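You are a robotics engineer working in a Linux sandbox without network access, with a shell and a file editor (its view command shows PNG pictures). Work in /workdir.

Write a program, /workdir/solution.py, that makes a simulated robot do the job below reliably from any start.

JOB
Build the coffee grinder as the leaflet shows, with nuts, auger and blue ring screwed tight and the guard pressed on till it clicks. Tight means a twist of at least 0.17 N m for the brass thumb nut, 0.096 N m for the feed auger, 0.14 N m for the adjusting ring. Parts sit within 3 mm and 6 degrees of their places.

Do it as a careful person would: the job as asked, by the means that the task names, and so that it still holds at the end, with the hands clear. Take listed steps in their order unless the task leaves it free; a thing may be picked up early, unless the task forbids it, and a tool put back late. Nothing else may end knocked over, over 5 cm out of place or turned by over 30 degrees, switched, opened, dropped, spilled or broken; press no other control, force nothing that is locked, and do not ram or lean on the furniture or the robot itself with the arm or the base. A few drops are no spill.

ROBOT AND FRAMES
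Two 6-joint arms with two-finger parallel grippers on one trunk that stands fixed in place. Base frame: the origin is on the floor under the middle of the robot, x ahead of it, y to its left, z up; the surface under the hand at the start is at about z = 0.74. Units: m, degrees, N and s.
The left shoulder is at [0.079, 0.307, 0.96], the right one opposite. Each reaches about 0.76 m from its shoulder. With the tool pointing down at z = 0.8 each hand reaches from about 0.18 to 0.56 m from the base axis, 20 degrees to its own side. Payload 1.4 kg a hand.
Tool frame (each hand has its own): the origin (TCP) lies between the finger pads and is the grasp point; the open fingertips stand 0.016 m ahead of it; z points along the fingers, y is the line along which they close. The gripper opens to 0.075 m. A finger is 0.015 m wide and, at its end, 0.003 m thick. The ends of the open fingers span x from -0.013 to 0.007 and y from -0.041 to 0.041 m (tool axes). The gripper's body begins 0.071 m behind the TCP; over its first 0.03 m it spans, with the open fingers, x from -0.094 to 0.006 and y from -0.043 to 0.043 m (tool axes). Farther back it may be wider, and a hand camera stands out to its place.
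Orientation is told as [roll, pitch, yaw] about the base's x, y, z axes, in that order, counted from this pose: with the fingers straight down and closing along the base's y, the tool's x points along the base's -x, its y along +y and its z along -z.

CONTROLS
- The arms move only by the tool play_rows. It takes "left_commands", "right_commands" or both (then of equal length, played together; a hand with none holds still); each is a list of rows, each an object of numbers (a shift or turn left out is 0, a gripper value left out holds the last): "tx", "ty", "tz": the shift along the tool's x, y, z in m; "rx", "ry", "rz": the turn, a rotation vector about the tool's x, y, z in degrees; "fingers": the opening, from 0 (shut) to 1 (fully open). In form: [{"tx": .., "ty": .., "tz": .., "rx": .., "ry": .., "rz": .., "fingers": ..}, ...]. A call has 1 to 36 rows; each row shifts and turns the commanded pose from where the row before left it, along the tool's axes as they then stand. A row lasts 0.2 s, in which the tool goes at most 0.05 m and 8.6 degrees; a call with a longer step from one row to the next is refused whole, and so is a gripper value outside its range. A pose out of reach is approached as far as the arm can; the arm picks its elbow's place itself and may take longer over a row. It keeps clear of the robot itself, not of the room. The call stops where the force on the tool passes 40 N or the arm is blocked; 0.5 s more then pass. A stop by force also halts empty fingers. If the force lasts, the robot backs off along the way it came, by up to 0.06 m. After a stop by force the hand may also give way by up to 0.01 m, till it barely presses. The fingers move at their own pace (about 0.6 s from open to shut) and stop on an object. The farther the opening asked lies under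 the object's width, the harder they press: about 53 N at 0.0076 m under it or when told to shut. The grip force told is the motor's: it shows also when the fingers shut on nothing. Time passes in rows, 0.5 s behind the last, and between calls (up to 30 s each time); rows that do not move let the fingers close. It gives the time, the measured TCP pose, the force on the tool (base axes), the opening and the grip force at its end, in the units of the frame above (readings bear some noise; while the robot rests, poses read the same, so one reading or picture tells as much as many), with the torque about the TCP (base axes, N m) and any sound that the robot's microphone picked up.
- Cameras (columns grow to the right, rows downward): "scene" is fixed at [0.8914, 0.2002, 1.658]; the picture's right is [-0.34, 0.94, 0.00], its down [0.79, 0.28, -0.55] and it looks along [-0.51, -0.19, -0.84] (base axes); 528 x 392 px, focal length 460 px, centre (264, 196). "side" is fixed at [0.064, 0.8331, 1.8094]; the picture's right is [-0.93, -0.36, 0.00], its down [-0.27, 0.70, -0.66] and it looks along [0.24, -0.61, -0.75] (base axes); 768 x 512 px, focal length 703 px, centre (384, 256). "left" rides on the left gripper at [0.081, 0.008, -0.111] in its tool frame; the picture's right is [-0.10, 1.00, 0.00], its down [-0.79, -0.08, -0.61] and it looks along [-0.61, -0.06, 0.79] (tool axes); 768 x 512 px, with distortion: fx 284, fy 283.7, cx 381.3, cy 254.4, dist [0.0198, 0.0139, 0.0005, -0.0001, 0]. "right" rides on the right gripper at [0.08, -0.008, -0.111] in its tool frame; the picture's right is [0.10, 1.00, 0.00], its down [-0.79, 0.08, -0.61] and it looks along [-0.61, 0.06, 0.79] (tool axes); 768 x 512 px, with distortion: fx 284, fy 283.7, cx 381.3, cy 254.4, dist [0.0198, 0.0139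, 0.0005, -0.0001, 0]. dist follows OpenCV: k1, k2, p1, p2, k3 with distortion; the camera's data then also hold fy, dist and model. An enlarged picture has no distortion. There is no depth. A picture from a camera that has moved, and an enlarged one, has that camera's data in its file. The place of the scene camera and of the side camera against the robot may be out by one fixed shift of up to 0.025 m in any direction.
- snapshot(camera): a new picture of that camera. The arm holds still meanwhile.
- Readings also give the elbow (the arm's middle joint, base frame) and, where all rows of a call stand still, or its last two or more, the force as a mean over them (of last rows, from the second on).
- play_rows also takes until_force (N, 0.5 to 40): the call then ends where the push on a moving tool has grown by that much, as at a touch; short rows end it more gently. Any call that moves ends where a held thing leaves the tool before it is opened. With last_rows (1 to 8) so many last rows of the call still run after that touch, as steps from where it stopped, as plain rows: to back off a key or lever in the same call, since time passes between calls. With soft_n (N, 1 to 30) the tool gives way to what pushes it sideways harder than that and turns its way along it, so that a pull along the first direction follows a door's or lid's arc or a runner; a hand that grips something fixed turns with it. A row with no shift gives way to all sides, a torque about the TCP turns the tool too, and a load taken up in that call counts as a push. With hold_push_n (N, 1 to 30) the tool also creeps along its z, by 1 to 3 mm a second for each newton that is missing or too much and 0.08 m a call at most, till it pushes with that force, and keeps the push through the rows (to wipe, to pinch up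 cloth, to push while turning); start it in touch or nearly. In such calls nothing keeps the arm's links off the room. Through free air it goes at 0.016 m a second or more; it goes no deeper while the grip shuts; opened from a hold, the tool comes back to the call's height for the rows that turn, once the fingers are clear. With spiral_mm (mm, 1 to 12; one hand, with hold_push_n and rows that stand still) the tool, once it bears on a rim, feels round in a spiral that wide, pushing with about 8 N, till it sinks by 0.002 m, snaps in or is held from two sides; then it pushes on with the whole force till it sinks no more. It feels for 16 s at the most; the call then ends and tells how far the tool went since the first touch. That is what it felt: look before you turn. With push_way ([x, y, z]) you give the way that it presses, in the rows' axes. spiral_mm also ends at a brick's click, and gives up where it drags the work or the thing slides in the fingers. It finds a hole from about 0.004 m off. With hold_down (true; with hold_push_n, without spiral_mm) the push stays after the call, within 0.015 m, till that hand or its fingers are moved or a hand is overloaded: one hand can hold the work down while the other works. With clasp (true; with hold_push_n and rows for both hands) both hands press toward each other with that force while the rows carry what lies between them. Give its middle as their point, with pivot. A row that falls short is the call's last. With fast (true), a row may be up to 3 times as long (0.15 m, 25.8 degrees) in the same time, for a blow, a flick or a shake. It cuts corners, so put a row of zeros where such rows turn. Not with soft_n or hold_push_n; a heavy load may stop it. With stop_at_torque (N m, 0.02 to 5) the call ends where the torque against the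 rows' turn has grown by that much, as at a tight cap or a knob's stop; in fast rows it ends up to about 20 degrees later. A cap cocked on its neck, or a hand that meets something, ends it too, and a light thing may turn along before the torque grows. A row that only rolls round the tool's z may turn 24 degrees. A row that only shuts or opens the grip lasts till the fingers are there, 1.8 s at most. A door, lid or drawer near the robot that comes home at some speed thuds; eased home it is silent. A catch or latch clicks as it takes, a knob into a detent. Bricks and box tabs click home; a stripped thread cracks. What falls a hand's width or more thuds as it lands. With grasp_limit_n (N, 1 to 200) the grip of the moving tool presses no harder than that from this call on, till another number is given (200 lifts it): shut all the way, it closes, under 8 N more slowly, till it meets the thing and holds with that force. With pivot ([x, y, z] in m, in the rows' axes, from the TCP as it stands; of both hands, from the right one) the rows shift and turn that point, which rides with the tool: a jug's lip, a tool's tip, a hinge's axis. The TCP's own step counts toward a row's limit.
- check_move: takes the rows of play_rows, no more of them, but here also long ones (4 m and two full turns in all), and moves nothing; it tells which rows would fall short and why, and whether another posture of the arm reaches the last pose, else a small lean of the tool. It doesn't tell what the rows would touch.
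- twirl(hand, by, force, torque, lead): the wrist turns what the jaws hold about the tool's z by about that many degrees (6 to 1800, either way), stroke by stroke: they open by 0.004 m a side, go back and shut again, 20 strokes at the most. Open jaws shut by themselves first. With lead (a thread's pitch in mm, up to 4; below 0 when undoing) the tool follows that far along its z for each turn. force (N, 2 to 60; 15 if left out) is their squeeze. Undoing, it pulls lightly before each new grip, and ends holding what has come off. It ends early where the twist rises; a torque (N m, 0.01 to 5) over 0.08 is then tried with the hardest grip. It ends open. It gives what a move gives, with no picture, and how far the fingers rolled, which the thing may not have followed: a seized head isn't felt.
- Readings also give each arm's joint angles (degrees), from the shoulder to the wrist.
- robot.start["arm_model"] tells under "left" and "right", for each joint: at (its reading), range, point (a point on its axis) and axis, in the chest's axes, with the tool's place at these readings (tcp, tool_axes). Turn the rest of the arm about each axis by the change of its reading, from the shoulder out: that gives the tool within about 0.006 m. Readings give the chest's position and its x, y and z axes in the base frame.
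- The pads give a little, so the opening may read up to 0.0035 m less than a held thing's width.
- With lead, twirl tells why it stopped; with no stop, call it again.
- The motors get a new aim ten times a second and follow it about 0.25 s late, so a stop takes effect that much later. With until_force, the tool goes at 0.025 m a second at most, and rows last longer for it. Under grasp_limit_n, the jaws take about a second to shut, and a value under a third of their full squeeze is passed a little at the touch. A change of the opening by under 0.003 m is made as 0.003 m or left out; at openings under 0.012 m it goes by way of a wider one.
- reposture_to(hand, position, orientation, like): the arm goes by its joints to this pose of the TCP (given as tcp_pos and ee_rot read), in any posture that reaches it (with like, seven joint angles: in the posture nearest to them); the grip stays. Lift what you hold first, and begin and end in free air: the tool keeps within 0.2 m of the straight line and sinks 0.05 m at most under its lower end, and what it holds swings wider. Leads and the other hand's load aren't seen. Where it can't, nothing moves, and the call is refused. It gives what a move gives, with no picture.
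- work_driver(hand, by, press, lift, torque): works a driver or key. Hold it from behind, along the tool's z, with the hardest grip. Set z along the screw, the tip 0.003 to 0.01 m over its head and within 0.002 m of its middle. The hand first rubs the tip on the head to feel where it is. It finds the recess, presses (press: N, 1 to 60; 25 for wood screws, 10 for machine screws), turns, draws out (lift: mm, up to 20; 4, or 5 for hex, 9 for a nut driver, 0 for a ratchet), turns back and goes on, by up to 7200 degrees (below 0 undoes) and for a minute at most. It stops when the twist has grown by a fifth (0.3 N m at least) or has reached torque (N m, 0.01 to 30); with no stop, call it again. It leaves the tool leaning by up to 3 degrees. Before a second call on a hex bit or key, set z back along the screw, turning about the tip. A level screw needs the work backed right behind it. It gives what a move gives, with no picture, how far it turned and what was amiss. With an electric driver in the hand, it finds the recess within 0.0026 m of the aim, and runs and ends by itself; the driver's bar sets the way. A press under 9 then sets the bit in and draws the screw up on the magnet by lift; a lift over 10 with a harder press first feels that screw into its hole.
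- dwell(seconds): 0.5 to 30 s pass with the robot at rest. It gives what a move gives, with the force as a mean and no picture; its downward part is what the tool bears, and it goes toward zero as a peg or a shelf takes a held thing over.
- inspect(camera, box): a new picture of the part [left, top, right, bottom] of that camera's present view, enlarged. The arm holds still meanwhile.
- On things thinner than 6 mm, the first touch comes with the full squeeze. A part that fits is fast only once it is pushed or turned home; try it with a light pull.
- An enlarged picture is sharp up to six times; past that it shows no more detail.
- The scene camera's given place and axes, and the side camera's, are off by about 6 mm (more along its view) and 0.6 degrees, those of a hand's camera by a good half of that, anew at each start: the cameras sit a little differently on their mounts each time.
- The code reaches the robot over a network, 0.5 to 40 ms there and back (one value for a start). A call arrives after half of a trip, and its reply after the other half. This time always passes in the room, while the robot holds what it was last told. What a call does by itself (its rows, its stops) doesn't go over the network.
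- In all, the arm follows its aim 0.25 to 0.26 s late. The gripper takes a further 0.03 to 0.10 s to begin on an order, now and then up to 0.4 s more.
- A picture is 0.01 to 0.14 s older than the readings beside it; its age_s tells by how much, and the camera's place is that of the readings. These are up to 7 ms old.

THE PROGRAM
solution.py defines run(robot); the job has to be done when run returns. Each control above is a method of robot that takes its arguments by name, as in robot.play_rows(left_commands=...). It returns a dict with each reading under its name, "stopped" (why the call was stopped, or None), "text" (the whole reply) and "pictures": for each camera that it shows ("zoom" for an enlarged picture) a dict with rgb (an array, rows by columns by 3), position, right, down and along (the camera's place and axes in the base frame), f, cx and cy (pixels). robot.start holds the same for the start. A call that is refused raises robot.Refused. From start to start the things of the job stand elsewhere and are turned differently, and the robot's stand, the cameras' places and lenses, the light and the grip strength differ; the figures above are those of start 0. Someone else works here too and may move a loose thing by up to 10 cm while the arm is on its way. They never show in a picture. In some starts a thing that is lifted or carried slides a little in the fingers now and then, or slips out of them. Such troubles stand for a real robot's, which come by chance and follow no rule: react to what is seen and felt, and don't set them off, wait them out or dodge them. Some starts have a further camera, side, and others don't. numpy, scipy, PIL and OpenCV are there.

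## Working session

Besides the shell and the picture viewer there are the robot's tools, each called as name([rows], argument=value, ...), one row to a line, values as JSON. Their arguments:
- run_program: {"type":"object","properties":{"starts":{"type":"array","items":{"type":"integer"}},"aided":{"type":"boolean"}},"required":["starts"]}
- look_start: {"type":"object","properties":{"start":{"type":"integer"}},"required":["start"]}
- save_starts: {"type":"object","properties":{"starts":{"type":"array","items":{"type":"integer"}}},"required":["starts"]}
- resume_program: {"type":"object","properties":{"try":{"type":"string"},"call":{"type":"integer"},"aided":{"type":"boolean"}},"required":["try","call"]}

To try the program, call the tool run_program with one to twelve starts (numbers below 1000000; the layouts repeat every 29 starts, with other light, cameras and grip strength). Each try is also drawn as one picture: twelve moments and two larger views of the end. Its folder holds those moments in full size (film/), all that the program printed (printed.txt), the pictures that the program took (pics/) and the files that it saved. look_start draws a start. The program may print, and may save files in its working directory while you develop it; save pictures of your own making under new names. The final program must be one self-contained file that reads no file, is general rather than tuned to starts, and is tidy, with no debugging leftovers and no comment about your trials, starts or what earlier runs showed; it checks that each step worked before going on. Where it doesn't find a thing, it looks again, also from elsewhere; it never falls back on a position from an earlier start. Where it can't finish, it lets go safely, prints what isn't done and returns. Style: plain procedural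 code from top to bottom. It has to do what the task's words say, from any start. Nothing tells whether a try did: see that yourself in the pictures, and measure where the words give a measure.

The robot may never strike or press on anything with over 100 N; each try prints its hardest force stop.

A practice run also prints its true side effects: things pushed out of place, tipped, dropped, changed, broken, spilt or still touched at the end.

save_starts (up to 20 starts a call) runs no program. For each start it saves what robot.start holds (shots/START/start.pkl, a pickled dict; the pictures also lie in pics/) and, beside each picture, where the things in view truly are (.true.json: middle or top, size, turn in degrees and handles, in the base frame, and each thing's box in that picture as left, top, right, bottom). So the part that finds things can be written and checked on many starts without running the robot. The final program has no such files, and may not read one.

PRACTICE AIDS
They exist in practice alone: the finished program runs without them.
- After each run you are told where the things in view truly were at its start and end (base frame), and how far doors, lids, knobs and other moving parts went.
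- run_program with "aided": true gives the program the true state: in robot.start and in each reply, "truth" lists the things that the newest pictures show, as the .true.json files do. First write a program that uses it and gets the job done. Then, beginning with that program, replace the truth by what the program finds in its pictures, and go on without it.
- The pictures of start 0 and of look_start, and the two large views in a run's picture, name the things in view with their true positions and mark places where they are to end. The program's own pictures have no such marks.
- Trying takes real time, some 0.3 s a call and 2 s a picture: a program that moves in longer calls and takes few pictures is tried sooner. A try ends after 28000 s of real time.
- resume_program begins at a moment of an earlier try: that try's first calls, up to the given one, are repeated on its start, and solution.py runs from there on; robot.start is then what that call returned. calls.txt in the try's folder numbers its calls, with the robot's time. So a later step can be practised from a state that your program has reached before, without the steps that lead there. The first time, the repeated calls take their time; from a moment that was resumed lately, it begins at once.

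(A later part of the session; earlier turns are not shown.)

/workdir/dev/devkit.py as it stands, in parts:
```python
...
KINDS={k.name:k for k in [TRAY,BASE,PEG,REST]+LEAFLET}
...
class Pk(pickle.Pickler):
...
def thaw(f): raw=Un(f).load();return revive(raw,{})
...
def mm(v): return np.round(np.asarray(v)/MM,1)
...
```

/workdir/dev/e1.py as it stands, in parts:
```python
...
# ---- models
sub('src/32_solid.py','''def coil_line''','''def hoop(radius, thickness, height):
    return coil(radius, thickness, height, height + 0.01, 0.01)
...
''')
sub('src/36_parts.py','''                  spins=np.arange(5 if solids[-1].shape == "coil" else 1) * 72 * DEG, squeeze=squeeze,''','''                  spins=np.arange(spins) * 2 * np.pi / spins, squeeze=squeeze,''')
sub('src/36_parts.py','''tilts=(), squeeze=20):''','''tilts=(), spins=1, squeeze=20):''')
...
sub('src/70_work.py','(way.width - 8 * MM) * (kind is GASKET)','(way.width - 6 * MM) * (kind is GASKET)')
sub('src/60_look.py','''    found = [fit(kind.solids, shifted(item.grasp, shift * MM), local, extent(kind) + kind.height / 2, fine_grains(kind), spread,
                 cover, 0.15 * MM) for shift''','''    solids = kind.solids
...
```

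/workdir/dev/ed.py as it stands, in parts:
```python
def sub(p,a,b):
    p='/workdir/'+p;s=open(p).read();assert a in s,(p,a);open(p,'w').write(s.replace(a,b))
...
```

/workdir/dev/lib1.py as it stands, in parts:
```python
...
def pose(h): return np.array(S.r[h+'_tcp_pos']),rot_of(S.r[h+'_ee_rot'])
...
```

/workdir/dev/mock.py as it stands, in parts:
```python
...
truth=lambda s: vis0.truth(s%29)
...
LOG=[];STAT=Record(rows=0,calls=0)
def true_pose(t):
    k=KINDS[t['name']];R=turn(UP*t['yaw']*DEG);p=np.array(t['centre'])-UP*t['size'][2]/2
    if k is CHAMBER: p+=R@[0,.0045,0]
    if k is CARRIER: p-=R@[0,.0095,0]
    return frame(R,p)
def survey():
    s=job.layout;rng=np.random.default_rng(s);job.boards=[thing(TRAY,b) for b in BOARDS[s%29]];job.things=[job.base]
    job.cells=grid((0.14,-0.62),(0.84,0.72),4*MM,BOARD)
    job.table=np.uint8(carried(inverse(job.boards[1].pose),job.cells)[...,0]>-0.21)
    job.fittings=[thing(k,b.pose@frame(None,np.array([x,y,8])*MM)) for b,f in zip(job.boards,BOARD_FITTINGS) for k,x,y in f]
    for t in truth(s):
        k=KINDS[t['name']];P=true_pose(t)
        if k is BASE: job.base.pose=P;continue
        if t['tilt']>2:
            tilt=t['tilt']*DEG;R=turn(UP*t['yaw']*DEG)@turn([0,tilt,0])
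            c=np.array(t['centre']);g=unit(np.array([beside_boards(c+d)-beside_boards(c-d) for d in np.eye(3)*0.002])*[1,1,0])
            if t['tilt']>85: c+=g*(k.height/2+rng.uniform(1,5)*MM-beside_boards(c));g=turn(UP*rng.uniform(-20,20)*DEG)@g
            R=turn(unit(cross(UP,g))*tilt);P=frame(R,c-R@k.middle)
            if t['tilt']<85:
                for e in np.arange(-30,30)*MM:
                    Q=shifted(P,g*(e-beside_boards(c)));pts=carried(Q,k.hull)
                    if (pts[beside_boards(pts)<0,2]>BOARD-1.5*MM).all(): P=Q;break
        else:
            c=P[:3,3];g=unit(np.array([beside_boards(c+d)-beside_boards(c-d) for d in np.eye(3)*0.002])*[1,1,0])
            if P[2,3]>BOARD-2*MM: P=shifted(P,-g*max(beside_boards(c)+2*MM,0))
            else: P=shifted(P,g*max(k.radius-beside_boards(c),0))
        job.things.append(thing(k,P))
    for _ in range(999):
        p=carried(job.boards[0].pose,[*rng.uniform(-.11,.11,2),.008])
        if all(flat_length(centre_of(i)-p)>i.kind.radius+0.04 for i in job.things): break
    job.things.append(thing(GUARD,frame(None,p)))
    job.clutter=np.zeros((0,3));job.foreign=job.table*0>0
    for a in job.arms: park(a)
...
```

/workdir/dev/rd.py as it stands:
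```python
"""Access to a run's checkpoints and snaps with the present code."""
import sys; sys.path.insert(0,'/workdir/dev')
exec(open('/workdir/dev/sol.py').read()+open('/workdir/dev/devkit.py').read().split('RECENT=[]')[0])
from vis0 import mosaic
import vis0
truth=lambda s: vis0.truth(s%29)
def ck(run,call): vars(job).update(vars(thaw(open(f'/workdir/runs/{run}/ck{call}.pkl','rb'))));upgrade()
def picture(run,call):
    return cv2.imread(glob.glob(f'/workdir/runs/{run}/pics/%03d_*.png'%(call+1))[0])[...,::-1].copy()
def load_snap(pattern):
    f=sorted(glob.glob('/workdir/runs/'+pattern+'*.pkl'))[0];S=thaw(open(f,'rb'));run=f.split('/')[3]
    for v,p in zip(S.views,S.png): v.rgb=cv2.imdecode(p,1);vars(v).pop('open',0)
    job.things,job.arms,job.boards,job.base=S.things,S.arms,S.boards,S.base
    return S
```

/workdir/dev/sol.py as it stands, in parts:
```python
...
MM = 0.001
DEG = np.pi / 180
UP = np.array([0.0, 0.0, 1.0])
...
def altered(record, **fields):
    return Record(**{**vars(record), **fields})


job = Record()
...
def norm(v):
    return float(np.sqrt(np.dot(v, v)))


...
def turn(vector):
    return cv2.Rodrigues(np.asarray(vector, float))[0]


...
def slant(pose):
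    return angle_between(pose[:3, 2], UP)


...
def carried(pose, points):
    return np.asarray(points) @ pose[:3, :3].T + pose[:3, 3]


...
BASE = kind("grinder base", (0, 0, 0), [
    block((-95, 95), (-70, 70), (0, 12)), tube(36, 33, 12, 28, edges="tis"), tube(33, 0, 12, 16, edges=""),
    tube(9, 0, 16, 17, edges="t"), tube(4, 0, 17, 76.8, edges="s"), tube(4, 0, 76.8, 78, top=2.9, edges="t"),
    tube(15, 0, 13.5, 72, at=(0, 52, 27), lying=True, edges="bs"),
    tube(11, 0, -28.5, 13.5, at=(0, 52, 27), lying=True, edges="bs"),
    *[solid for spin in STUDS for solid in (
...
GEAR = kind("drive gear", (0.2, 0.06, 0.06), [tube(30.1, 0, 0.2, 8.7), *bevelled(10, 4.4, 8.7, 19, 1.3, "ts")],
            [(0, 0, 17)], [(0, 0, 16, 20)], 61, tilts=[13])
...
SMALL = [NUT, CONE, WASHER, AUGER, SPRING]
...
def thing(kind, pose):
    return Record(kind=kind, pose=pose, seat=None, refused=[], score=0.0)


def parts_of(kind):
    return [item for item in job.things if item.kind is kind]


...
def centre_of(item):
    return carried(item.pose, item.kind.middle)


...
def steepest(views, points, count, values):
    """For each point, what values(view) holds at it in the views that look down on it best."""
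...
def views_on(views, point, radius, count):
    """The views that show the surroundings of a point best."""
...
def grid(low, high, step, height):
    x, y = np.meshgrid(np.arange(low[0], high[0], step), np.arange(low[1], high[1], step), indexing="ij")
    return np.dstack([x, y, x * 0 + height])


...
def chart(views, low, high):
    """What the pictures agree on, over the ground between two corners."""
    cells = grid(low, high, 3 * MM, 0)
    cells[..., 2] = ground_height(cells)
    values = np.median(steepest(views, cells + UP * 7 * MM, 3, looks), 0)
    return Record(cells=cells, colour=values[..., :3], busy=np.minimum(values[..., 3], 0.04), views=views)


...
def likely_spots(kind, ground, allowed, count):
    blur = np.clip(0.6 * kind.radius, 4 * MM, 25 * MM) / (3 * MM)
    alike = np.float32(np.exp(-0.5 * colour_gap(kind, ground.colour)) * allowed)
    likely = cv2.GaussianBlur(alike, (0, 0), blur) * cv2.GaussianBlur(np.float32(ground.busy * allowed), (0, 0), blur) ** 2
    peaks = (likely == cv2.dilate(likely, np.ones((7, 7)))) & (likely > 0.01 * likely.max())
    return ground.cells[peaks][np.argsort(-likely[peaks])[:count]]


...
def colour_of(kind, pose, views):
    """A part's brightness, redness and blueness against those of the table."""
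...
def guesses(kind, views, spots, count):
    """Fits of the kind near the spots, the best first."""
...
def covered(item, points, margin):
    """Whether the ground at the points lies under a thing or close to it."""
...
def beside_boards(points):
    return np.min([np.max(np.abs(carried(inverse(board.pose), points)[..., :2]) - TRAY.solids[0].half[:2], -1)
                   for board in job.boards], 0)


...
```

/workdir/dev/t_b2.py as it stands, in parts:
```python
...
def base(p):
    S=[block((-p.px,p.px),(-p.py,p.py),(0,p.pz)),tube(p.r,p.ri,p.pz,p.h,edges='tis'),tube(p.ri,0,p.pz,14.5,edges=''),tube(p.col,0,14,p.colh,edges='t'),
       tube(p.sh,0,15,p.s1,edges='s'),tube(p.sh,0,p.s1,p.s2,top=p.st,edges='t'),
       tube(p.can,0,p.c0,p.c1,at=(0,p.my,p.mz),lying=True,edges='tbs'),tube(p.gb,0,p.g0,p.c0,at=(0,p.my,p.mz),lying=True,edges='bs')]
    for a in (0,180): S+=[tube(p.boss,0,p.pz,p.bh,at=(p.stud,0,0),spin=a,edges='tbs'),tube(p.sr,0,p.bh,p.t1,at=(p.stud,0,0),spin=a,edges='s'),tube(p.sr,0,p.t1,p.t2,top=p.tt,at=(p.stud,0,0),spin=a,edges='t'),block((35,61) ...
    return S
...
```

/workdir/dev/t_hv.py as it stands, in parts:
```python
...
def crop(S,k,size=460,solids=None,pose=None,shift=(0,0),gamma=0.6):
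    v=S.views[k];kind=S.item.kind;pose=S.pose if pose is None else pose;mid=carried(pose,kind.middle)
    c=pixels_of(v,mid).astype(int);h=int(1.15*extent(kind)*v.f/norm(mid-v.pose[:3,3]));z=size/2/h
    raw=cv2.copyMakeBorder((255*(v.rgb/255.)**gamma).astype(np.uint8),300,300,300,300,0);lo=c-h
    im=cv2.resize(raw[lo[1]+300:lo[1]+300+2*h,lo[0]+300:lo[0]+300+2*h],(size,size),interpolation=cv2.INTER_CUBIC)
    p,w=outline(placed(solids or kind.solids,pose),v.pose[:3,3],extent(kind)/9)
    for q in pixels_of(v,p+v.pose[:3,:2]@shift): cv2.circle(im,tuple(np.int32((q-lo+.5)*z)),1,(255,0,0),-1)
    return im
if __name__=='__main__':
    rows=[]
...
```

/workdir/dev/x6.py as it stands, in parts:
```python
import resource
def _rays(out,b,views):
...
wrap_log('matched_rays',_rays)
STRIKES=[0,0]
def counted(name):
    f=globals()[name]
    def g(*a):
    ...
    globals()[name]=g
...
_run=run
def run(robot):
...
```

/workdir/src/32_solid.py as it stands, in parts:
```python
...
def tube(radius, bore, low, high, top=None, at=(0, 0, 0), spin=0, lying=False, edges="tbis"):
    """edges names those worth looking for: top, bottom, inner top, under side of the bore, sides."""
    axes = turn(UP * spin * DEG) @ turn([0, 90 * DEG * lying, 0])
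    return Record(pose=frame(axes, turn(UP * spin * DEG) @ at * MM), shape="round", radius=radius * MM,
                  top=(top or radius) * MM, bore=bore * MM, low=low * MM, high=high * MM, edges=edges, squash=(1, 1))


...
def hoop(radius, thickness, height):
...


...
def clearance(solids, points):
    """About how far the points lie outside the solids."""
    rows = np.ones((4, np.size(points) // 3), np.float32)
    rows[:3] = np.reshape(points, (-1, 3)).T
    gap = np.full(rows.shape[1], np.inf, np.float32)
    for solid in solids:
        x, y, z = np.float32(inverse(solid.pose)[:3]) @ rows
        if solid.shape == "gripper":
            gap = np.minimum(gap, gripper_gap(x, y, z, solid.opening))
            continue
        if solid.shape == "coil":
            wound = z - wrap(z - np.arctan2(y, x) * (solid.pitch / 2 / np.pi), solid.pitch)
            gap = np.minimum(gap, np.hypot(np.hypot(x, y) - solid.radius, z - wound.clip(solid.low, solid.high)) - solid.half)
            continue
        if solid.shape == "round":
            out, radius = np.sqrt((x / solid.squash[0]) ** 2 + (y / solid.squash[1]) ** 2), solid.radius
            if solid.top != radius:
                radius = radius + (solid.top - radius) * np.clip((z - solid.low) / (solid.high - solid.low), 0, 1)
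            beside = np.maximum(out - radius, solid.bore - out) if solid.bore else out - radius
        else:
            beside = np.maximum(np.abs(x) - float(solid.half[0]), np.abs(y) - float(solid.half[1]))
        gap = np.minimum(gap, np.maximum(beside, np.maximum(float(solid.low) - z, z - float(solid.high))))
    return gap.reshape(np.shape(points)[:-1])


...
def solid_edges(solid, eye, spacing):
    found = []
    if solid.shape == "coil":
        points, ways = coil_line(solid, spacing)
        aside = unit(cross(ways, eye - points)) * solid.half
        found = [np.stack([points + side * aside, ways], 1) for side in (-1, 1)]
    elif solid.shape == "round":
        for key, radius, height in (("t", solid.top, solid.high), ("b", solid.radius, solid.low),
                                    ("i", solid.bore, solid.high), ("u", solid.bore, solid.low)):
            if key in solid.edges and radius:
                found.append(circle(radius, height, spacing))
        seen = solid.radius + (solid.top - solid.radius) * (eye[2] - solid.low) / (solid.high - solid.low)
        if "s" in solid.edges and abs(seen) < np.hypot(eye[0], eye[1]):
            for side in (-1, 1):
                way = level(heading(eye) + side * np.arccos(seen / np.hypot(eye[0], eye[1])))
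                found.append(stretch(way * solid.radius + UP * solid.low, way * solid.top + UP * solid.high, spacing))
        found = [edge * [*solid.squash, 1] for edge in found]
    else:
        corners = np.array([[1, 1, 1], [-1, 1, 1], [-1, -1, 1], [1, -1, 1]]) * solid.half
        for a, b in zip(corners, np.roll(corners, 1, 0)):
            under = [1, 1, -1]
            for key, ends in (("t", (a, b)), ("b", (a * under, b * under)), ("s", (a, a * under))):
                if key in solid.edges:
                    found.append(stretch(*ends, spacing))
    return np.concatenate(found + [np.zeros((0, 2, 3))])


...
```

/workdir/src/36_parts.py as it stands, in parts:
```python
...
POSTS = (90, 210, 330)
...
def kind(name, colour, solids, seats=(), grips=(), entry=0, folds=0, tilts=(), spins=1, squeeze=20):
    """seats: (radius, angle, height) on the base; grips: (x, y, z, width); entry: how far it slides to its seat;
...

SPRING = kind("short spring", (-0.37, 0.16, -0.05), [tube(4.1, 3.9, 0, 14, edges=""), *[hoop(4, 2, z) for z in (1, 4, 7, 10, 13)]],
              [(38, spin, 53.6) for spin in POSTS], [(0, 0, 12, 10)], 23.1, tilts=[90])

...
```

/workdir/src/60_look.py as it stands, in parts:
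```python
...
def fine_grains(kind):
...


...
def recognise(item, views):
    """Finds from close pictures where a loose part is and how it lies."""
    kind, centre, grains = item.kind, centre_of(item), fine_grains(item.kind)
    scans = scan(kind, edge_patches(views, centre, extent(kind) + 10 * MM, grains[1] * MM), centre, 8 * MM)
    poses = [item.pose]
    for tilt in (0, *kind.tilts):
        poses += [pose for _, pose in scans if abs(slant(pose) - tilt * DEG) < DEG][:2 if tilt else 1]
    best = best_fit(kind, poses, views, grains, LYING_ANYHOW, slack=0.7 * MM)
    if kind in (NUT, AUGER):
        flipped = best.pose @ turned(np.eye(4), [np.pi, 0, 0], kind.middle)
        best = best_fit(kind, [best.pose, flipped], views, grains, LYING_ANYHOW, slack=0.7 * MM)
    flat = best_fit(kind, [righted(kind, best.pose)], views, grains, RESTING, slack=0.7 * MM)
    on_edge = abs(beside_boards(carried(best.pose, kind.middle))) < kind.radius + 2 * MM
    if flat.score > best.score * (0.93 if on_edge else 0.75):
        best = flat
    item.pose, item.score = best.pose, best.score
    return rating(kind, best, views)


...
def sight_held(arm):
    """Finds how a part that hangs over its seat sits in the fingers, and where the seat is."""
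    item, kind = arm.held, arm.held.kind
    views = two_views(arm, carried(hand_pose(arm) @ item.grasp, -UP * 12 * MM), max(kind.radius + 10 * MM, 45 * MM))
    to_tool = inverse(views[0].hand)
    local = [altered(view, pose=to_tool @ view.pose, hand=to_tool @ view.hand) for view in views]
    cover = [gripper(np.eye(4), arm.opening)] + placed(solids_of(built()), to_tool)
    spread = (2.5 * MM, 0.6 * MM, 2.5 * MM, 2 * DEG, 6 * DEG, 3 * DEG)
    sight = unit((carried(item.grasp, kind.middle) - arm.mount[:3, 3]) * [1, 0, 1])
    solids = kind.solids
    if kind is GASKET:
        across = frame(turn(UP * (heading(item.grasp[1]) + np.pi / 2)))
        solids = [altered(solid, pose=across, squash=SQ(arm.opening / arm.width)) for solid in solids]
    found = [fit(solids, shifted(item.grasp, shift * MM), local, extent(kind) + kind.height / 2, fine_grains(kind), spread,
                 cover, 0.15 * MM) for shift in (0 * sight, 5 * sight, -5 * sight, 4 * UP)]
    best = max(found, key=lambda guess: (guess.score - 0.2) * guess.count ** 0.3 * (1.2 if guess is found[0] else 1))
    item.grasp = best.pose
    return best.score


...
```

```bash
cd /workdir; for r in 58 61 64 65 67 74; do awk '/ take /{p=/spring/} p&&/ take | held |entered|on pin|seated|sink|FAILED/' runs/025_start$r/log.txt | grep -v "^$" | sed 's/base.*//; s/| TRUE/|T/; s/open.*//' | cut -d' ' -f1,4- | cut -c1-125 | sed "s/^/$r /"; done | grep -v "sink" | head -120
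```

```text
58 679 take short spring r c1.3 [l14 r0 y0]->[l15 r0 y0] stop 0 w10 g[ 3.  0. 20.] to [404  23 815]
58 693  held 0.52 views [0.65 0.65] grasp change [-0.9  0.3  0.4] [-0.04 -1.42  0.02] 
58 701   on pin True [0.9, 1.1, 1.8, 0.6]
58 701   entered True [-0.9  1.3 12.7] entry 23.1
58 708  seated short spring h 0.8 sc 0.57 [0.62 0.61] [ 0.5 -0.4  1.5] tilt 0.6 spin -0.1 |T [ 0. 37.] z 54-68 tilt 0 yaw -56
58 715 take short spring r c2.8 [l23 r2 y-8]->[l19 r0 y1] stop 0 w10 g[ 4.  0. 22.] to [345  55 816]
58 732  held 0.55 views [0.65 0.6 ] grasp change [ 2.1  0.1 -3. ] [-0.42 -0.32  0.35] 
58 747   on pin True [0.4, 2.1, 1.9, 0.7]
58 747   entered True [ 0.2 -0.2 15.2] entry 23.1
58 754  seated short spring h 1.3 sc 0.62 [0.61 0.56] [ 0.3 -0.7  2. ] tilt 0.6 spin -0.2 |T [-33. -20.] z 54-68 tilt 0 yaw 39
58 758 take short spring r c1.2 [l10 r0 y-1]->[l9 r0 y-2] stop 0 w10 g[ 2.  0. 20.] to [348  -8 814]
58 770  held 0.51 views [0.6  0.64] grasp change [ 0.6 -0.  -1.1] [ 0.29 -2.89 -0.09] 
58 785   on pin True [0.9, 1.5, 1.8, 0.1]
58 785   entered True [-0.2 -0.8 14.6] entry 23.1
58 792  seated short spring h -0.3 sc 0.61 [0.61 0.6 ] [ 0.3 -0.4  0.4] tilt 0.2 spin -0.1 |T [ 33. -20.] z 54-68 tilt 0 yaw 87
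61 652 take short spring r c1.9 [l20 r0 y0]->[l20 r0 y-2] stop 0 w10 g[ 4.  0. 20.] to [446 -10 813]
61 666  held 0.46 views [0.65 0.61] grasp change [ 0.8  0.  -0.6] [-0.11  1.19  0.09] 
61 673   on pin True [0.5, 1.7, 2.1, 0.2]
61 673   entered True [ 0.1  0.7 14.6] entry 23.1
61 680  seated short spring h -0.2 sc 0.53 [0.62 0.6 ] [0.3 0.6 0.3] tilt 0.6 spin 0.1 |T [ 1.1 38.4] z 54-68 tilt 0 yaw -45
61 687 FAILED no hand can bring the short spring to its place @ fetch<fit_part
61 691 take short spring r c15.7 [l45 r0 y-23]->[l-35 r0 y75] stop 0 w10 g[-8.  0. 22.] to [ 353 -100  763]
61 714 take short spring l c1.3 [l15 r0 y0]->[l14 r0 y0] stop 0 w10 g[ 3.  0. 20.] to [420  51 815]
61 728  held 0.58 views [0.65 0.64] grasp change [-0.2 -0.  -1.4] [-0.27  1.74  0.18] 
61 734   on pin True [0.4, 2.3, 1.7, 0.2]
61 734   entered True [-0.5 -0.3 15.9] entry 23.1
61 741  seated short spring h -0.2 sc 0.62 [0.61 0.63] [-0.1  0.5  0.3] tilt 1.3 spin 0.1 |T [-32.6 -18.3] z 54-68 tilt 0 yaw 13
61 745 FAILED no hand can bring the short spring to its place @ fetch<fit_part
61 749 FAILED no hand can bring the short spring to its place @ fetch<fit_part
61 753 FAILED no hand can bring the short spring to its place @ fetch<fit_part
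64 729 take short spring r c2.4 [l4 r0 y-15]->[l5 r0 y0] stop 0 w10 g[ 1.  0. 24.] to [387 -68 764]
64 748 take short spring l c1.8 [l19 r0 y-1]->[l20 r0 y-1] stop 0 w10 g[ 4.  0. 20.] to [478  28 813]
64 765  held 0.58 views [0.63 0.61] grasp change [-0.7  0.2  0.7] [ 0.27  1.24 -0.24] 
64 771   on pin True [0.4, 2.4, 1.7, 0.3]
64 771   entered True [-0.5  0.  15.5] entry 23.1
64 778  seated short spring h -0.4 sc 0.49 [0.6  0.58] [ 0.2 -0.5  0.1] tilt 1.2 spin -0.3 |T [ 0.1 37.5] z 54-68 tilt 0 yaw -55
64 782 take short spring r c1.3 [l4 r0 y34]->[l5 r0 y0] stop 0 w10 g[ 1.  0. 20.] to [387 -68 760]
64 805 take short spring l c1.4 [l15 r0 y0]->[l14 r0 y2] stop 0 w10 g[ 3. -0. 20.] to [466  92 814]
64 819  held 0.47 views [0.61 0.63] grasp change [ 0.   0.3 -1.9] [ 0.46  0.54 -0.29] 
64 825  held 0.56 views [0.62 0.63] grasp change [-1.6  0.   3.1] [-0.38  1.66  0.26] 
64 825   entered False [ 1.9 -1.6 23.5] entry 23.1
64 828  held 0.49 views [0.61 0.63] grasp change [-0.2  0.1  0.1] [-0.37  0.16  0.26] 
64 841   on pin True [0.2, 2.2, 1.8, 0.9]
64 841   entered True [-1.1  0.1 16.4] entry 23.1
64 848  seated short spring h -0.0 sc 0.39 [0.6  0.63] [ 0.2 -0.1  0.5] tilt 0.4 spin -0.2 |T [-34.3 -19.7] z 54-68 tilt 0 yaw -
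64 898 take short spring r c4.9 [l23 r0 y-1]->[l25 r0 y1] stop 0 w10 g[ 5. -0. 23.] to [392 151 763]
64 919 take short spring l c1.0 [l10 r0 y1]->[l10 r0 y0] stop 0 w10 g[ 2. -0. 20.] to [416  50 815]
64 932  held 0.60 views [0.62 0.61] grasp change [-0.3  0.1 -1.5] [-0.06  2.    0.03] 
64 939   on pin True [1.0, 1.6, 2.3, 0.3]
64 939   entered True [-0.7  1.  15.3] entry 23.1
64 946  seated short spring h -0.1 sc 0.63 [0.57 0.59] [ 0.5 -0.4  0.5] tilt 0.2 spin -0.2 |T [ 33.6 -19.9] z 54-68 tilt 0 yaw 1
65 686 take short spring r c1.5 [l19 r0 y0]->[l20 r0 y-2] stop 0 w10 g[ 4.  0. 20.] to [443  20 814]
65 699  held 0.54 views [0.67 0.59] grasp change [ 0.4  0.1 -0.2] [ 0.31  1.38 -0.27] 
65 706   on pin True [0.6, 2.7, 2.1, 0.5]
65 706   entered True [-0.5  0.9 13.7] entry 23.1
65 713  seated short spring h -0.4 sc 0.50 [0.61 0.56] [0.6 0.4 0.1] tilt 2.2 spin 0.0 |T [ 0.8 37.6] z 54-68 tilt 0 yaw -90
65 720 take short spring r c2.5 [l15 r0 y-41]->[l14 r0 y1] stop 0 w10 g[ 3. -0. 20.] to [381  42 815]
65 734  held 0.43 views [0.62 0.58] grasp change [-0.4 -0.2 -1.6] [ 0.51 -0.44 -0.3 ] 
65 749   on pin True [1.2, 1.6, 1.4, 0.2]
65 749   entered True [ 1.2  1.8 13.3] entry 23.1
65 756  seated short spring h 0.4 sc 0.63 [0.63 0.56] [0.2 0.  0.9] tilt 0.7 spin 0.0 |T [-32.8 -19.6] z 54-68 tilt 0 yaw 29
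65 809 take short spring r c1.6 [l9 r0 y-15]->[l9 r0 y2] stop 0 w10 g[ 2.  0. 22.] to [396 -22 817]
65 825  held 0.54 views [0.62 0.63] grasp change [ 1.1 -0.2 -0.9] [-0.88  2.95  0.42] 
65 831   on pin True [0.5, 1.8, 2.4, 1.2]
65 831   entered True [-0.5 -0.4 15.9] entry 23.1
65 838  seated short spring h -0.0 sc 0.61 [0.59 0.62] [0.3 0.7 0.5] tilt 1.2 spin 0.1 |T [ 31.7 -19. ] z 54-68 tilt 0 yaw 99
67 1172 take short spring r c1.3 [l10 r0 y0]->[l10 r0 y-3] stop 0 w10 g[ 2.  0. 20.] to [322  -5 760]
67 1193 take short spring l c1.8 [l19 r0 y1]->[l19 r0 y-1] stop 0 w10 g[ 4.  0. 20.] to [498  63 813]
67 1207  held 0.64 views [0.58 0.65] grasp change [-3.   0.2  2.7] [ 0.09 -0.56 -0.07] 
67 1221   on pin True [0.9, 2.2, 1.7, 0.8]
67 1221   entered True [-0.5 -0.  14.5] entry 23.1
67 1228  seated short spring h 0.1 sc 0.53 [0.62 0.65] [-1.  -0.6  1.2] tilt 1.1 spin -0.1 |T [-0.8 37.3] z 54-68 tilt 0 yaw 44
67 1232 take short spring r c21.2 [l35 r0 y-45]->[l-55 r0 y101] stop 0 w10 g[-10.  -0.  21.] to [450  16 813]
67 1239 FAILED the fingers missed the short spring @ take<fetch<fit_part
67 1247 take short spring r c4.2 [l29 r0 y-1]->[l29 r0 y1] stop 0 w10 g[ 6. -0. 21.] to [320  -8 761]
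67 1267 take short spring l c1.8 [l19 r0 y3]->[l20 r0 y1] stop 0 w10 g[ 4.  0. 20.] to [457  10 813]
67 1282  held 0.57 views [0.66 0.58] grasp change [-2.4  0.   3. ] [-0.26  0.85  0.21] 
67 1288   on pin True [0.4, 1.8, 1.8, 0.6]
67 1288   entered True [-0.8  0.  16.1] entry 23.1
67 1295  seated short spring h -0.2 sc 0.63 [0.63 0.57] [-0.9 -0.3  0.8] tilt 1.5 spin -0.1 |T [-33.4 -19.5] z 54-68 tilt 0 yaw 
67 1484 FAILED no hand can bring the short spring to its place @ fetch<fit_part
67 1672 FAILED no hand can bring the short spring to its place @ fetch<fit_part
67 1768 FAILED no hand can bring the short spring to its place @ fetch<fit_part
74 846 take short spring r c1.1 [l4 r0 y-1]->[l5 r0 y0] stop 0 w10 g[ 1. -0. 20.] to [347  -4 760]
74 866 take short spring l c1.1 [l10 r0 y0]->[l9 r0 y1] stop 0 w10 g[ 2.  0. 20.] to [447 127 814]
74 882  held 0.48 views [0.59 0.64] grasp change [-0.   0.  -0.3] [ 0.18  2.77 -0.09] 
74 887  held 0.48 views [0.61 0.65] grasp change [-0.1  0.2  0.3] [ 0.65 -3.93 -0.25] 
74 887   entered False [ 1.8 -0.8 25.1] entry 23.1
74 890  held 0.44 views [0.59 0.64] grasp change [ 0.1 -0.1  0.2] [-0.02  0.68  0.01] 
74 899  held 0.41 views [0.61 0.65] grasp change [ 0.   0.  -0.5] [-0.05 -0.58  0.01] 
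74 899   entered False [ 0.9 -0.5 25.2] entry 23.1
74 902  held 0.45 views [0.6  0.64] grasp change [-0.4 -0.2  0.2] [-0.32 -0.63  0.1 ] 
74 909  held 0.45 views [0.59 0.65] grasp change [ 0.5 -0.1 -0.4] [ 0.13 -1.16 -0.03] 
74 909   entered False [ 1.8 -0.6 25.4] entry 23.1
74 912  held 0.44 views [0.6  0.65] grasp change [-0.2 -0.2  0.1] [-0.28  0.14  0.08] 
74 925  held 0.45 views [0.58 0.65] grasp change [ 0.2 -0.2 -0.2] [ 0.21  1.28 -0.06] 
74 925   entered False [ 2.3  0.5 25.4] entry 23.1
74 928  held 0.46 views [0.59 0.66] grasp change [-0.1 -0.  -0.1] [ 0.15 -0.64 -0.05] 
74 941   on pin True [1.5, 2.2, 0.8, 0.4]
74 941   entered True [-2.7  0.1 14.8] entry 23.1
74 948  seated short spring h 0.4 sc 0.55 [0.58 0.63] [-1.1 -0.2  0.8] tilt 1.3 spin 0.0 |T [-0.8 38.1] z 54-68 tilt 0 yaw 171
74 955 take short spring r c2.7 [l25 r0 y2]->[l25 r0 y-1] stop 0 w10 g[ 5.  0. 19.] to [382 132 813]
74 969  held 0.60 views [0.68 0.53] grasp change [ 0.2  0.1 -2.4] [-0.13  0.4   0.13] 
74 978   on pin True [0.8, 2.4, 1.3, 0.6]
74 978   entered True [-0.3 -0.5 12.4] entry 23.1
74 985  seated short spring h 0.5 sc 0.49 [0.65 0.52] [-1.  -0.8  0.9] tilt 1.1 spin 0.0 |T [-34.8 -19.4] z 54-68 tilt 0 yaw -9
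74 992 take short spring r c2.8 [l19 r0 y2]->[l19 r0 y0] stop 0 w10 g[ 4. -0. 20.] to [406  76 813]
74 1004  held 0.57 views [0.66 0.55] grasp change [-0.6  0.1 -0.4] [ 0.04 -1.33 -0.03] 
74 1010   on pin True [0.9, 2.3, 2.2, 0.3]
74 1010   entered True [ 0.2  1.2 13.8] entry 23.1
74 1017  seated short spring h -0.2 sc 0.62 [0.64 0.56] [-0.4 -0.1  0.1] tilt 1.4 spin -0.0 |T [ 32.4 -18.5] z 54-68 tilt 0 yaw 
```

```bash
cd /workdir/dev; python3 - <<'E'
from ed import *
sub('src/32_solid.py','np.sqrt((x / solid.squash[0]) ** 2 + (y / solid.squash[1]) ** 2)','np.sqrt(x * x + y * y / solid.squash ** 2)')
sub('src/32_solid.py','[*solid.squash, 1]','[1, solid.squash, 1]')
sub('src/32_solid.py','squash=(1, 1))','squash=1)')
sub('src/60_look.py','squash=SQ(arm.opening / arm.width))','squash=np.clip(arm.opening / arm.width, 0.5, 1))')
sub('src/36_parts.py','''[tube(4.1, 3.9, 0, 14, edges=""), *[hoop(4, 2, z) for z in (1, 4, 7, 10, 13)]],
              [(38, spin, 53.6) for spin in POSTS], [(0, 0, 12, 10)], 23.1, tilts=[90])''','''[tube(4.85, 3.2, 0.6, 13.4), tube(4.1, 3.9, 0, 14, edges="")],
              [(38, spin, 53.6) for spin in POSTS], [(0, 0, 12, 10)], 23.1, tilts=[90])
SPRING_CLOSE_UP = altered(SPRING, solids=[hoop(4, 2, z) for z in (1, 4, 7, 10, 13)], outlines={})''')
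sub('src/60_look.py','''    kind, centre, grains = item.kind, centre_of(item), fine_grains(item.kind)
    scans''','''    kind, centre, grains = SPRING_CLOSE_UP if item.kind is SPRING else item.kind, centre_of(item), fine_grains(item.kind)
    scans''')
E
cd ..; python3 dev/build.py devkit.py x6.py; cd dev; cat > t_rc.py <<'E'
exec(open('t_hv.py').read().split("if __name__")[0])
import collections
res=collections.defaultdict(list)
for f in sorted(glob.glob('/workdir/runs/%s_*/ov/*_study_*.pkl'%sys.argv[1])):
    if len(sys.argv)>2 and not any(w in f for w in sys.argv[2:]): continue
    S=load_snap(f[14:-4]);it=S.item;p0=it.pose.copy();r=recognise(it,S.views)
    d=norm(centre_of(it)-carried(p0,it.kind.middle))/MM;t0,t1=slant(p0)/DEG,slant(it.pose)/DEG
    res[it.kind.name].append('%.2f'%r+('' if d<2 and abs(t0-t1)<6 and r>0.36 else '(%s/%s d%.0f t%.0f>%.0f)'%(f.split('/')[3][9:],f.split('/')[-1].split('_')[0],d,t0,t1)))
for k,v in res.items(): print(k,' '.join(v))
E
time python3 t_rc.py 025
```

```text
drive gear 0.68 0.69 0.70 0.66 0.67 0.67 0.66 0.66 0.69 0.67 0.66 0.66
finger guard 0.71(58/1015 d3 t0>0) 0.74(64/1144 d2 t0>0) 0.60(65/1170 d3 t0>0) 0.73(74/1265 d3 t0>0)
grinding chamber 0.62 0.56 0.60 0.60 0.61 0.64 0.67 0.68 0.67 0.52 0.52 0.56 0.63 0.52 0.54
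brass thumb nut 0.66 0.64 0.62(60/070 d3 t49>47) 0.55(60/092 d14 t90>90) 0.56 0.56 0.58 0.58 0.57 0.59 0.56 0.70 0.57 0.66 0.69 0.66 0.57 0.55 0.59 -0.07(67/531 d1 t46>46) 0.67 0.66 0.65 0.73 0.66 0.66 0.61 0.57 0.66 0.60 0.61 0.57 0.60 0.54
felt washer 0.72 0.74 0.75 0.72 0.79 0.75 0.72
paddle wheel 0.73 0.73 0.75 0.73 0.77 0.70 0.67
cone burr 0.49 0.50 0.17(64/050 d7 t0>0) 0.50 0.51 0.53 0.55 0.50 0.51 0.47 0.51
feed auger 0.54 0.66 0.42 0.49 0.66 0.65 0.68 0.53 0.56
short spring 0.56 0.50(58/715 d4 t4>0) 0.57 0.56 0.44 0.49 0.53 0.46 0.38 0.41 0.56 0.51 0.45 0.44(64/805 d2 t0>0) 0.05(64/852 d3 t90>90) 0.52 0.61 0.55 0.48 -0.01(65/763 d11 t90>0) 0.61 0.53(67/1168 d3 t90>0) 0.57 0.55 0.54(67/1232 d3 t90>0) 0.50 0.51 0.08(67/1299 d8 t97>0) 0.06(67/1346 d3 t90>90) -0.07(67/1392 d5 t90>0) -0.07(67/1438 d10 t90>0) 0.01(67/1484 d11 t99>0) 0.01(67/1488 d11 t90>0) 0.18(67/1534 d4 t90>90) 0.01(67/1580 d3 t93>0) 0.10(67/1626 d10 t0>0) 0.12(67/1672 d13 t19>90) 0.17(67/1676 d3 t24>0) -0.05(67/1722 d8 t90>0) 0.32(67/1768 d6 t89>90) 0.50 0.55 0.55 0.58
burr carrier 0.69 0.70 0.66 0.71 0.69
ring burr 0.64 0.67 0.70 0.68 0.65
adjusting ring 0.72 0.72 0.72 0.72
hopper gasket 0.73 0.65 0.61 0.75 0.73
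real	1m23.940s
user	1m22.834s
sys	0m1.244s
```

```bash
cd /workdir/dev; grep -n "study brass" ../runs/025_start60/log.txt | cut -c1-150; cat > t_x.py <<'E'
exec(open('t_hv.py').read().split("if __name__")[0])
S=load_snap('025_start60/ov/092_study');it=S.item;p0=it.pose.copy();a=[crop(S,k,300) for k in (0,1)];print(recognise(it,S.views),it.score);
cv2.imwrite('/workdir/pics/v.png',np.hstack(a+[crop(S,k,300,pose=it.pose) for k in (0,1)])[...,::-1])
E
python3 t_x.py; cat > t_sv3.py <<'E'
# offline survey on the surveys that runs have saved; compares with truth
exec(open('rd.py').read());exec(open('mock.py').read().split("def true_pose")[1].split("def survey")[0].join(["def true_pose",""]))
def report(s,tag):
    T=truth(s);A=[];B=[];out=[]
    tp={id(t):(carried(true_pose(t),KINDS[t['name']].middle)) for t in T}
    for it in job.things:
        c=[t for t in T if t['name']==it.kind.name]
        if c: t=min(c,key=lambda t:norm(tp[id(t)]-centre_of(it)));A.append(centre_of(it));B.append(tp[id(t)]);out.append((it,t))
    A=np.array(A);B=np.array(B);w=np.ones(len(A))
    for _ in range(8):
        ma=w@A/w.sum();mb=w@B/w.sum();a=(A-ma)[:,:2];b=(B-mb)[:,:2];th=np.arctan2(w@(b[:,0]*a[:,1]-b[:,1]*a[:,0]),w@(a*b).sum(1))
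        E=A-((B-mb)@turn(UP*th).T+[*ma[:2],mb[2]]);w=1/(1+(np.linalg.norm(E[:,:2],axis=1)/0.002)**2)**2
    print(s,tag,len(job.things),'springs',np.array([i.rating for i in parts_of(SPRING)]),' '.join('%s(%.2f):%.0f,%.0f,%.0f t%d/%d at %s'%(it.kind.name.split()[-1][:4],getattr(it,'rating',0),*(e/MM),slant(it.pose)/DEG,t['tilt'],np.int32(centre_of(it)[:2]/MM)) for (it,t),e in zip(out,E) if norm(e[:2])>5*MM or abs(slant(it.pose)/DEG-t['tilt'])>25),flush=True)
def load_survey(f):
    S=thaw(open(f,'rb'))
    for v,p in zip(S.views,S.png): v.rgb=cv2.imdecode(p,1);vars(v).pop('open',0)
    job.arms=S.arms;job.base=thing(BASE,np.eye(4));job.base.seat=np.eye(4);job.lost=[];job.things=[];job.fittings=[];job.searches=0
    for a in job.arms: a.lens=[v for v in S.views if v.arm is a][0]
    globals().update(tour=lambda arm,*a:[v for v in S.views if v.arm is arm and v is not arm.lens],park=lambda a:0,seat_camera=lambda *a:0)
    return S.views
if __name__=='__main__':
  for pat in sys.argv[1:]:
    for f in sorted(glob.glob('/workdir/runs/%s/survey*.pkl'%pat)):
        V=load_survey(f);t=time.time();survey();report(int(f.split('start')[1].split('/')[0]),'%.0fs'%(time.time()-t))
        for v in V: vars(v).pop('open',0)
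        job.reply={};pickle_to='/workdir/dev/cache/sv_%s.pkl'%f.split('/')[3];job.views=V
        with open(pickle_to,'wb') as g: Pk(g).dump(job)
E
(python3 t_sv3.py '025_start[56]*' > /tmp/sv1.txt 2>&1 &); python3 t_sv3.py '025_start[78]*'; sleep 100; cat /tmp/sv1.txt
```

```text
19:70 t122 r435 study brass thumb nut 0.40 moved [ 2.2  1.5 -0.2] at [ 491.6 -122.7  751.1] tilt 49
29:92 t152 r477 study brass thumb nut 0.18 moved [ 3.8 -6.2  4.7] at [ 503.9 -134.9  760.2] tilt 90
33:138 t238 r653 study brass thumb nut 0.49 moved [ 1.4  1.8 -3.9] at [ 518.  -130.5  758. ] tilt 90
75:241 t409 r970 study brass thumb nut 0.46 moved [ 1.5 -0.1  0.9] at [ 524.3 -396.7  755.7] tilt 0
223:633 t894 r2138 study brass thumb nut 0.46 moved [-2.1 -2.2  1.8] at [ 515.9 -132.7  759.8] tilt 90
225:637 t902 r2151 study brass thumb nut 0.46 moved [ 0.8  0.9 -0.4] at [ 516.6 -131.8  759.4] tilt 90
227:641 t911 r2166 study brass thumb nut 0.44 moved [-0.1 -0.1 -0.4] at [ 516.5 -131.8  759.1] tilt 90
0.5473053027463142 0.6130259250979913
71 27s 17 springs [0.5587 0.534  0.5279] 
74 26s 17 springs [0.6264 0.5628 0.5267] nut(0.29):1,3,-4 t22/90 at [347 -89]
79 24s 17 springs [0.5928 0.4984 0.4801] nut(0.38):2,-3,-3 t168/90 at [ 524 -373] auge(0.36):2,-1,-1 t8/90 at [378 434]
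82 25s 17 springs [0.584  0.5315 0.4911] 
58 27s 17 springs [0.6156 0.5978 0.5218] auge(0.36):-1,-5,0 t8/90 at [479 447]
60 25s 17 springs [0.638  0.556  0.4735] 
61 24s 17 springs [0.6112 0.5861 0.5541] carr(0.35):-8,5,0 t0/0 at [ 594 -181]
64 26s 17 springs [0.5912 0.5693 0.4277] gear(0.17):13,-105,-10 t4/0 at [423 144] auge(0.33):-16,104,6 t7/90 at [409 249]
65 23s 17 springs [0.5304 0.4703 0.4417] nut(0.42):-0,0,-3 t12/52 at [ 347 -259] spri(0.47):160,600,-11 t98/0 at [560 458]
67 23s 17 springs [0.6257 0.6049 0.574 ] 
```

View /workdir/pics/v.png

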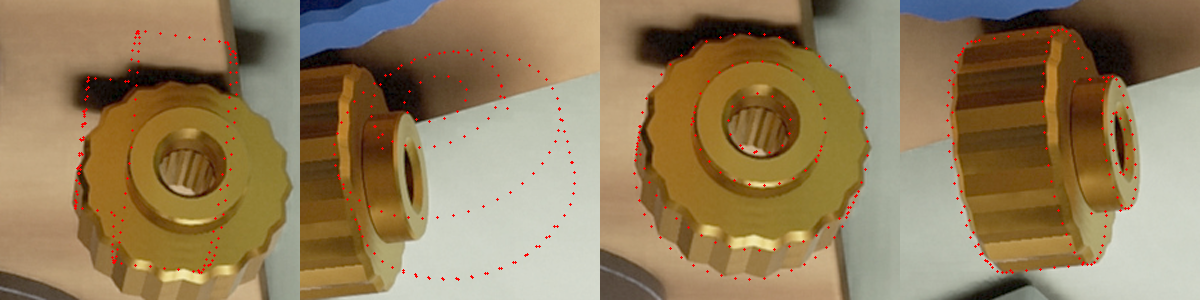

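```bash
cd /workdir/dev; cat > t_x.py <<'E'
exec(open('t_sv3.py').read().split("if __name__=='__main__':\n  for pat")[0])
def load_job(run):
    S=thaw(open(glob.glob('/workdir/runs/%s/survey*.pkl'%run)[0],'rb'));vars(job).update(vars(thaw(open('cache/sv_%s.pkl'%run,'rb'))))
    for v,p in zip(job.views,S.png): v.rgb=cv2.imdecode(p,1)
    return job.views
if __name__=='__main__':
  ims=[]
  for run,K,c in (('025_start64',GEAR,[0.41,0.25,0.75]),('025_start65',SPRING,None)):
    V=load_job(run);s=int(run[9:]);print([(t['name'][-6:],np.int32(np.array(t['centre'])*1000)) for t in truth(s) if t['name']==K.name],[mm(centre_of(i)) for i in parts_of(K)])
    g=chart(V,(0.16,-0.6),(0.8,0.68));job.things=[i for i in job.things if i.kind is not K and not (K is GEAR and i.kind in SMALL)]
    off=np.abs(g.cells-np.mean([b.pose[:3,3] for b in job.boards],0));al=(beside_boards(g.cells)<0.05)|((off[...,0]<0.19)&(off[...,1]<0.2))
    for it in job.things: al&=~covered(it,g.cells,4*MM)
    sp=likely_spots(K,g,al,20);print(np.int32(sp[:,:2]*1000).tolist())
    for q in guesses(K,V,sp,7): print('  ',mm(carried(q.pose,K.middle)),int(slant(q.pose)/DEG),'%.2f %.2f'%(q.score,q.rating),colour_of(K,q.pose,views_on(V,q.pose[:3,3],K.radius,4)))
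    im=steepest(V,grid((0.25,-0.5),(0.7,0.55),1*MM,0.752),1,lambda v:v.rgb)[0][::-1,::-1];ims.append(im)
  cv2.imwrite('/workdir/pics/v.png',np.vstack(ims)[...,::-1])
E
cp t_x.py t_lj.py; python3 t_x.py
```

```text
[('e gear', array([397, 264, 757], dtype=int32))] [array([423.4, 144.3, 746.9])]
[[430, 456], [424, 150], [709, 264], [367, -368], [403, 234], [538, 204], [370, -242], [676, -170], [643, 462], [454, 318], [391, -107], [460, -383], [610, -119], [649, -389], [496, -104], [463, -173], [589, -395], [535, -44], [616, 168], [583, 300]]
   [410.3 248.6 757.6] 0 0.61 0.60 [0.1609 0.0464 0.0363]
   [ 599.7 -145.   757.2] 3 0.24 0.19 [-0.2459  0.155  -0.0622]
   [560.6 -18.4 758. ] 17 0.24 0.15 [-0.5561  0.0758  0.0036]
   [ 520.5 -130.8  764.2] 11 0.24 0.15 [-0.4829  0.0074  0.0001]
   [423.5 143.7 748.5] 1 0.15 0.14 [ 0.0141  0.0438 -0.002 ]
   [415.2 440.8 758.9] 14 0.18 0.14 [-0.2386  0.0945 -0.047 ]
   [ 649.4 -177.5  756. ] 7 0.19 0.13 [-0.283   0.1519 -0.0766]
[('spring', array([ 381, -391,  755], dtype=int32)), ('spring', array([ 394, -144,  755], dtype=int32)), ('spring', array([ 336, -197,  747], dtype=int32))] [array([ 391.5, -388.5,  754.5]), array([560.2, 458.3, 743.7]), array([ 400.4, -140.5,  754.9])]
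[[403, -140], [391, -386], [346, -197], [346, 411], [610, 384], [421, 414], [640, 237], [637, -188], [553, 453], [349, 144], [673, 453], [457, 414], [358, -404], [448, -404], [598, -14], [595, -53], [352, -140], [595, 27], [616, 456], [346, 207]]
   [ 391.5 -388.5  754.5] 1 0.53 0.53 [-0.4432  0.1889 -0.0101]
   [560.2 458.4 743.7] 98 0.52 0.47 [-0.47    0.2357 -0.256 ]
   [ 400.4 -140.5  754.9] 4 0.45 0.44 [-0.2278  0.1369  0.0184]
   [ 343.7 -195.4  748.1] 2 0.43 0.41 [-0.3781  0.0735  0.0496]
   [449.7 419.6 745.6] 91 0.37 0.33 [-0.0931  0.0623 -0.0187]
   [ 628.  -192.8  755.7] 5 0.31 0.31 [-0.3962  0.1716  0.0118]
   [429.4 418.8 745.4] 95 0.29 0.28 [-0.3795  0.0913 -0.0551]
```

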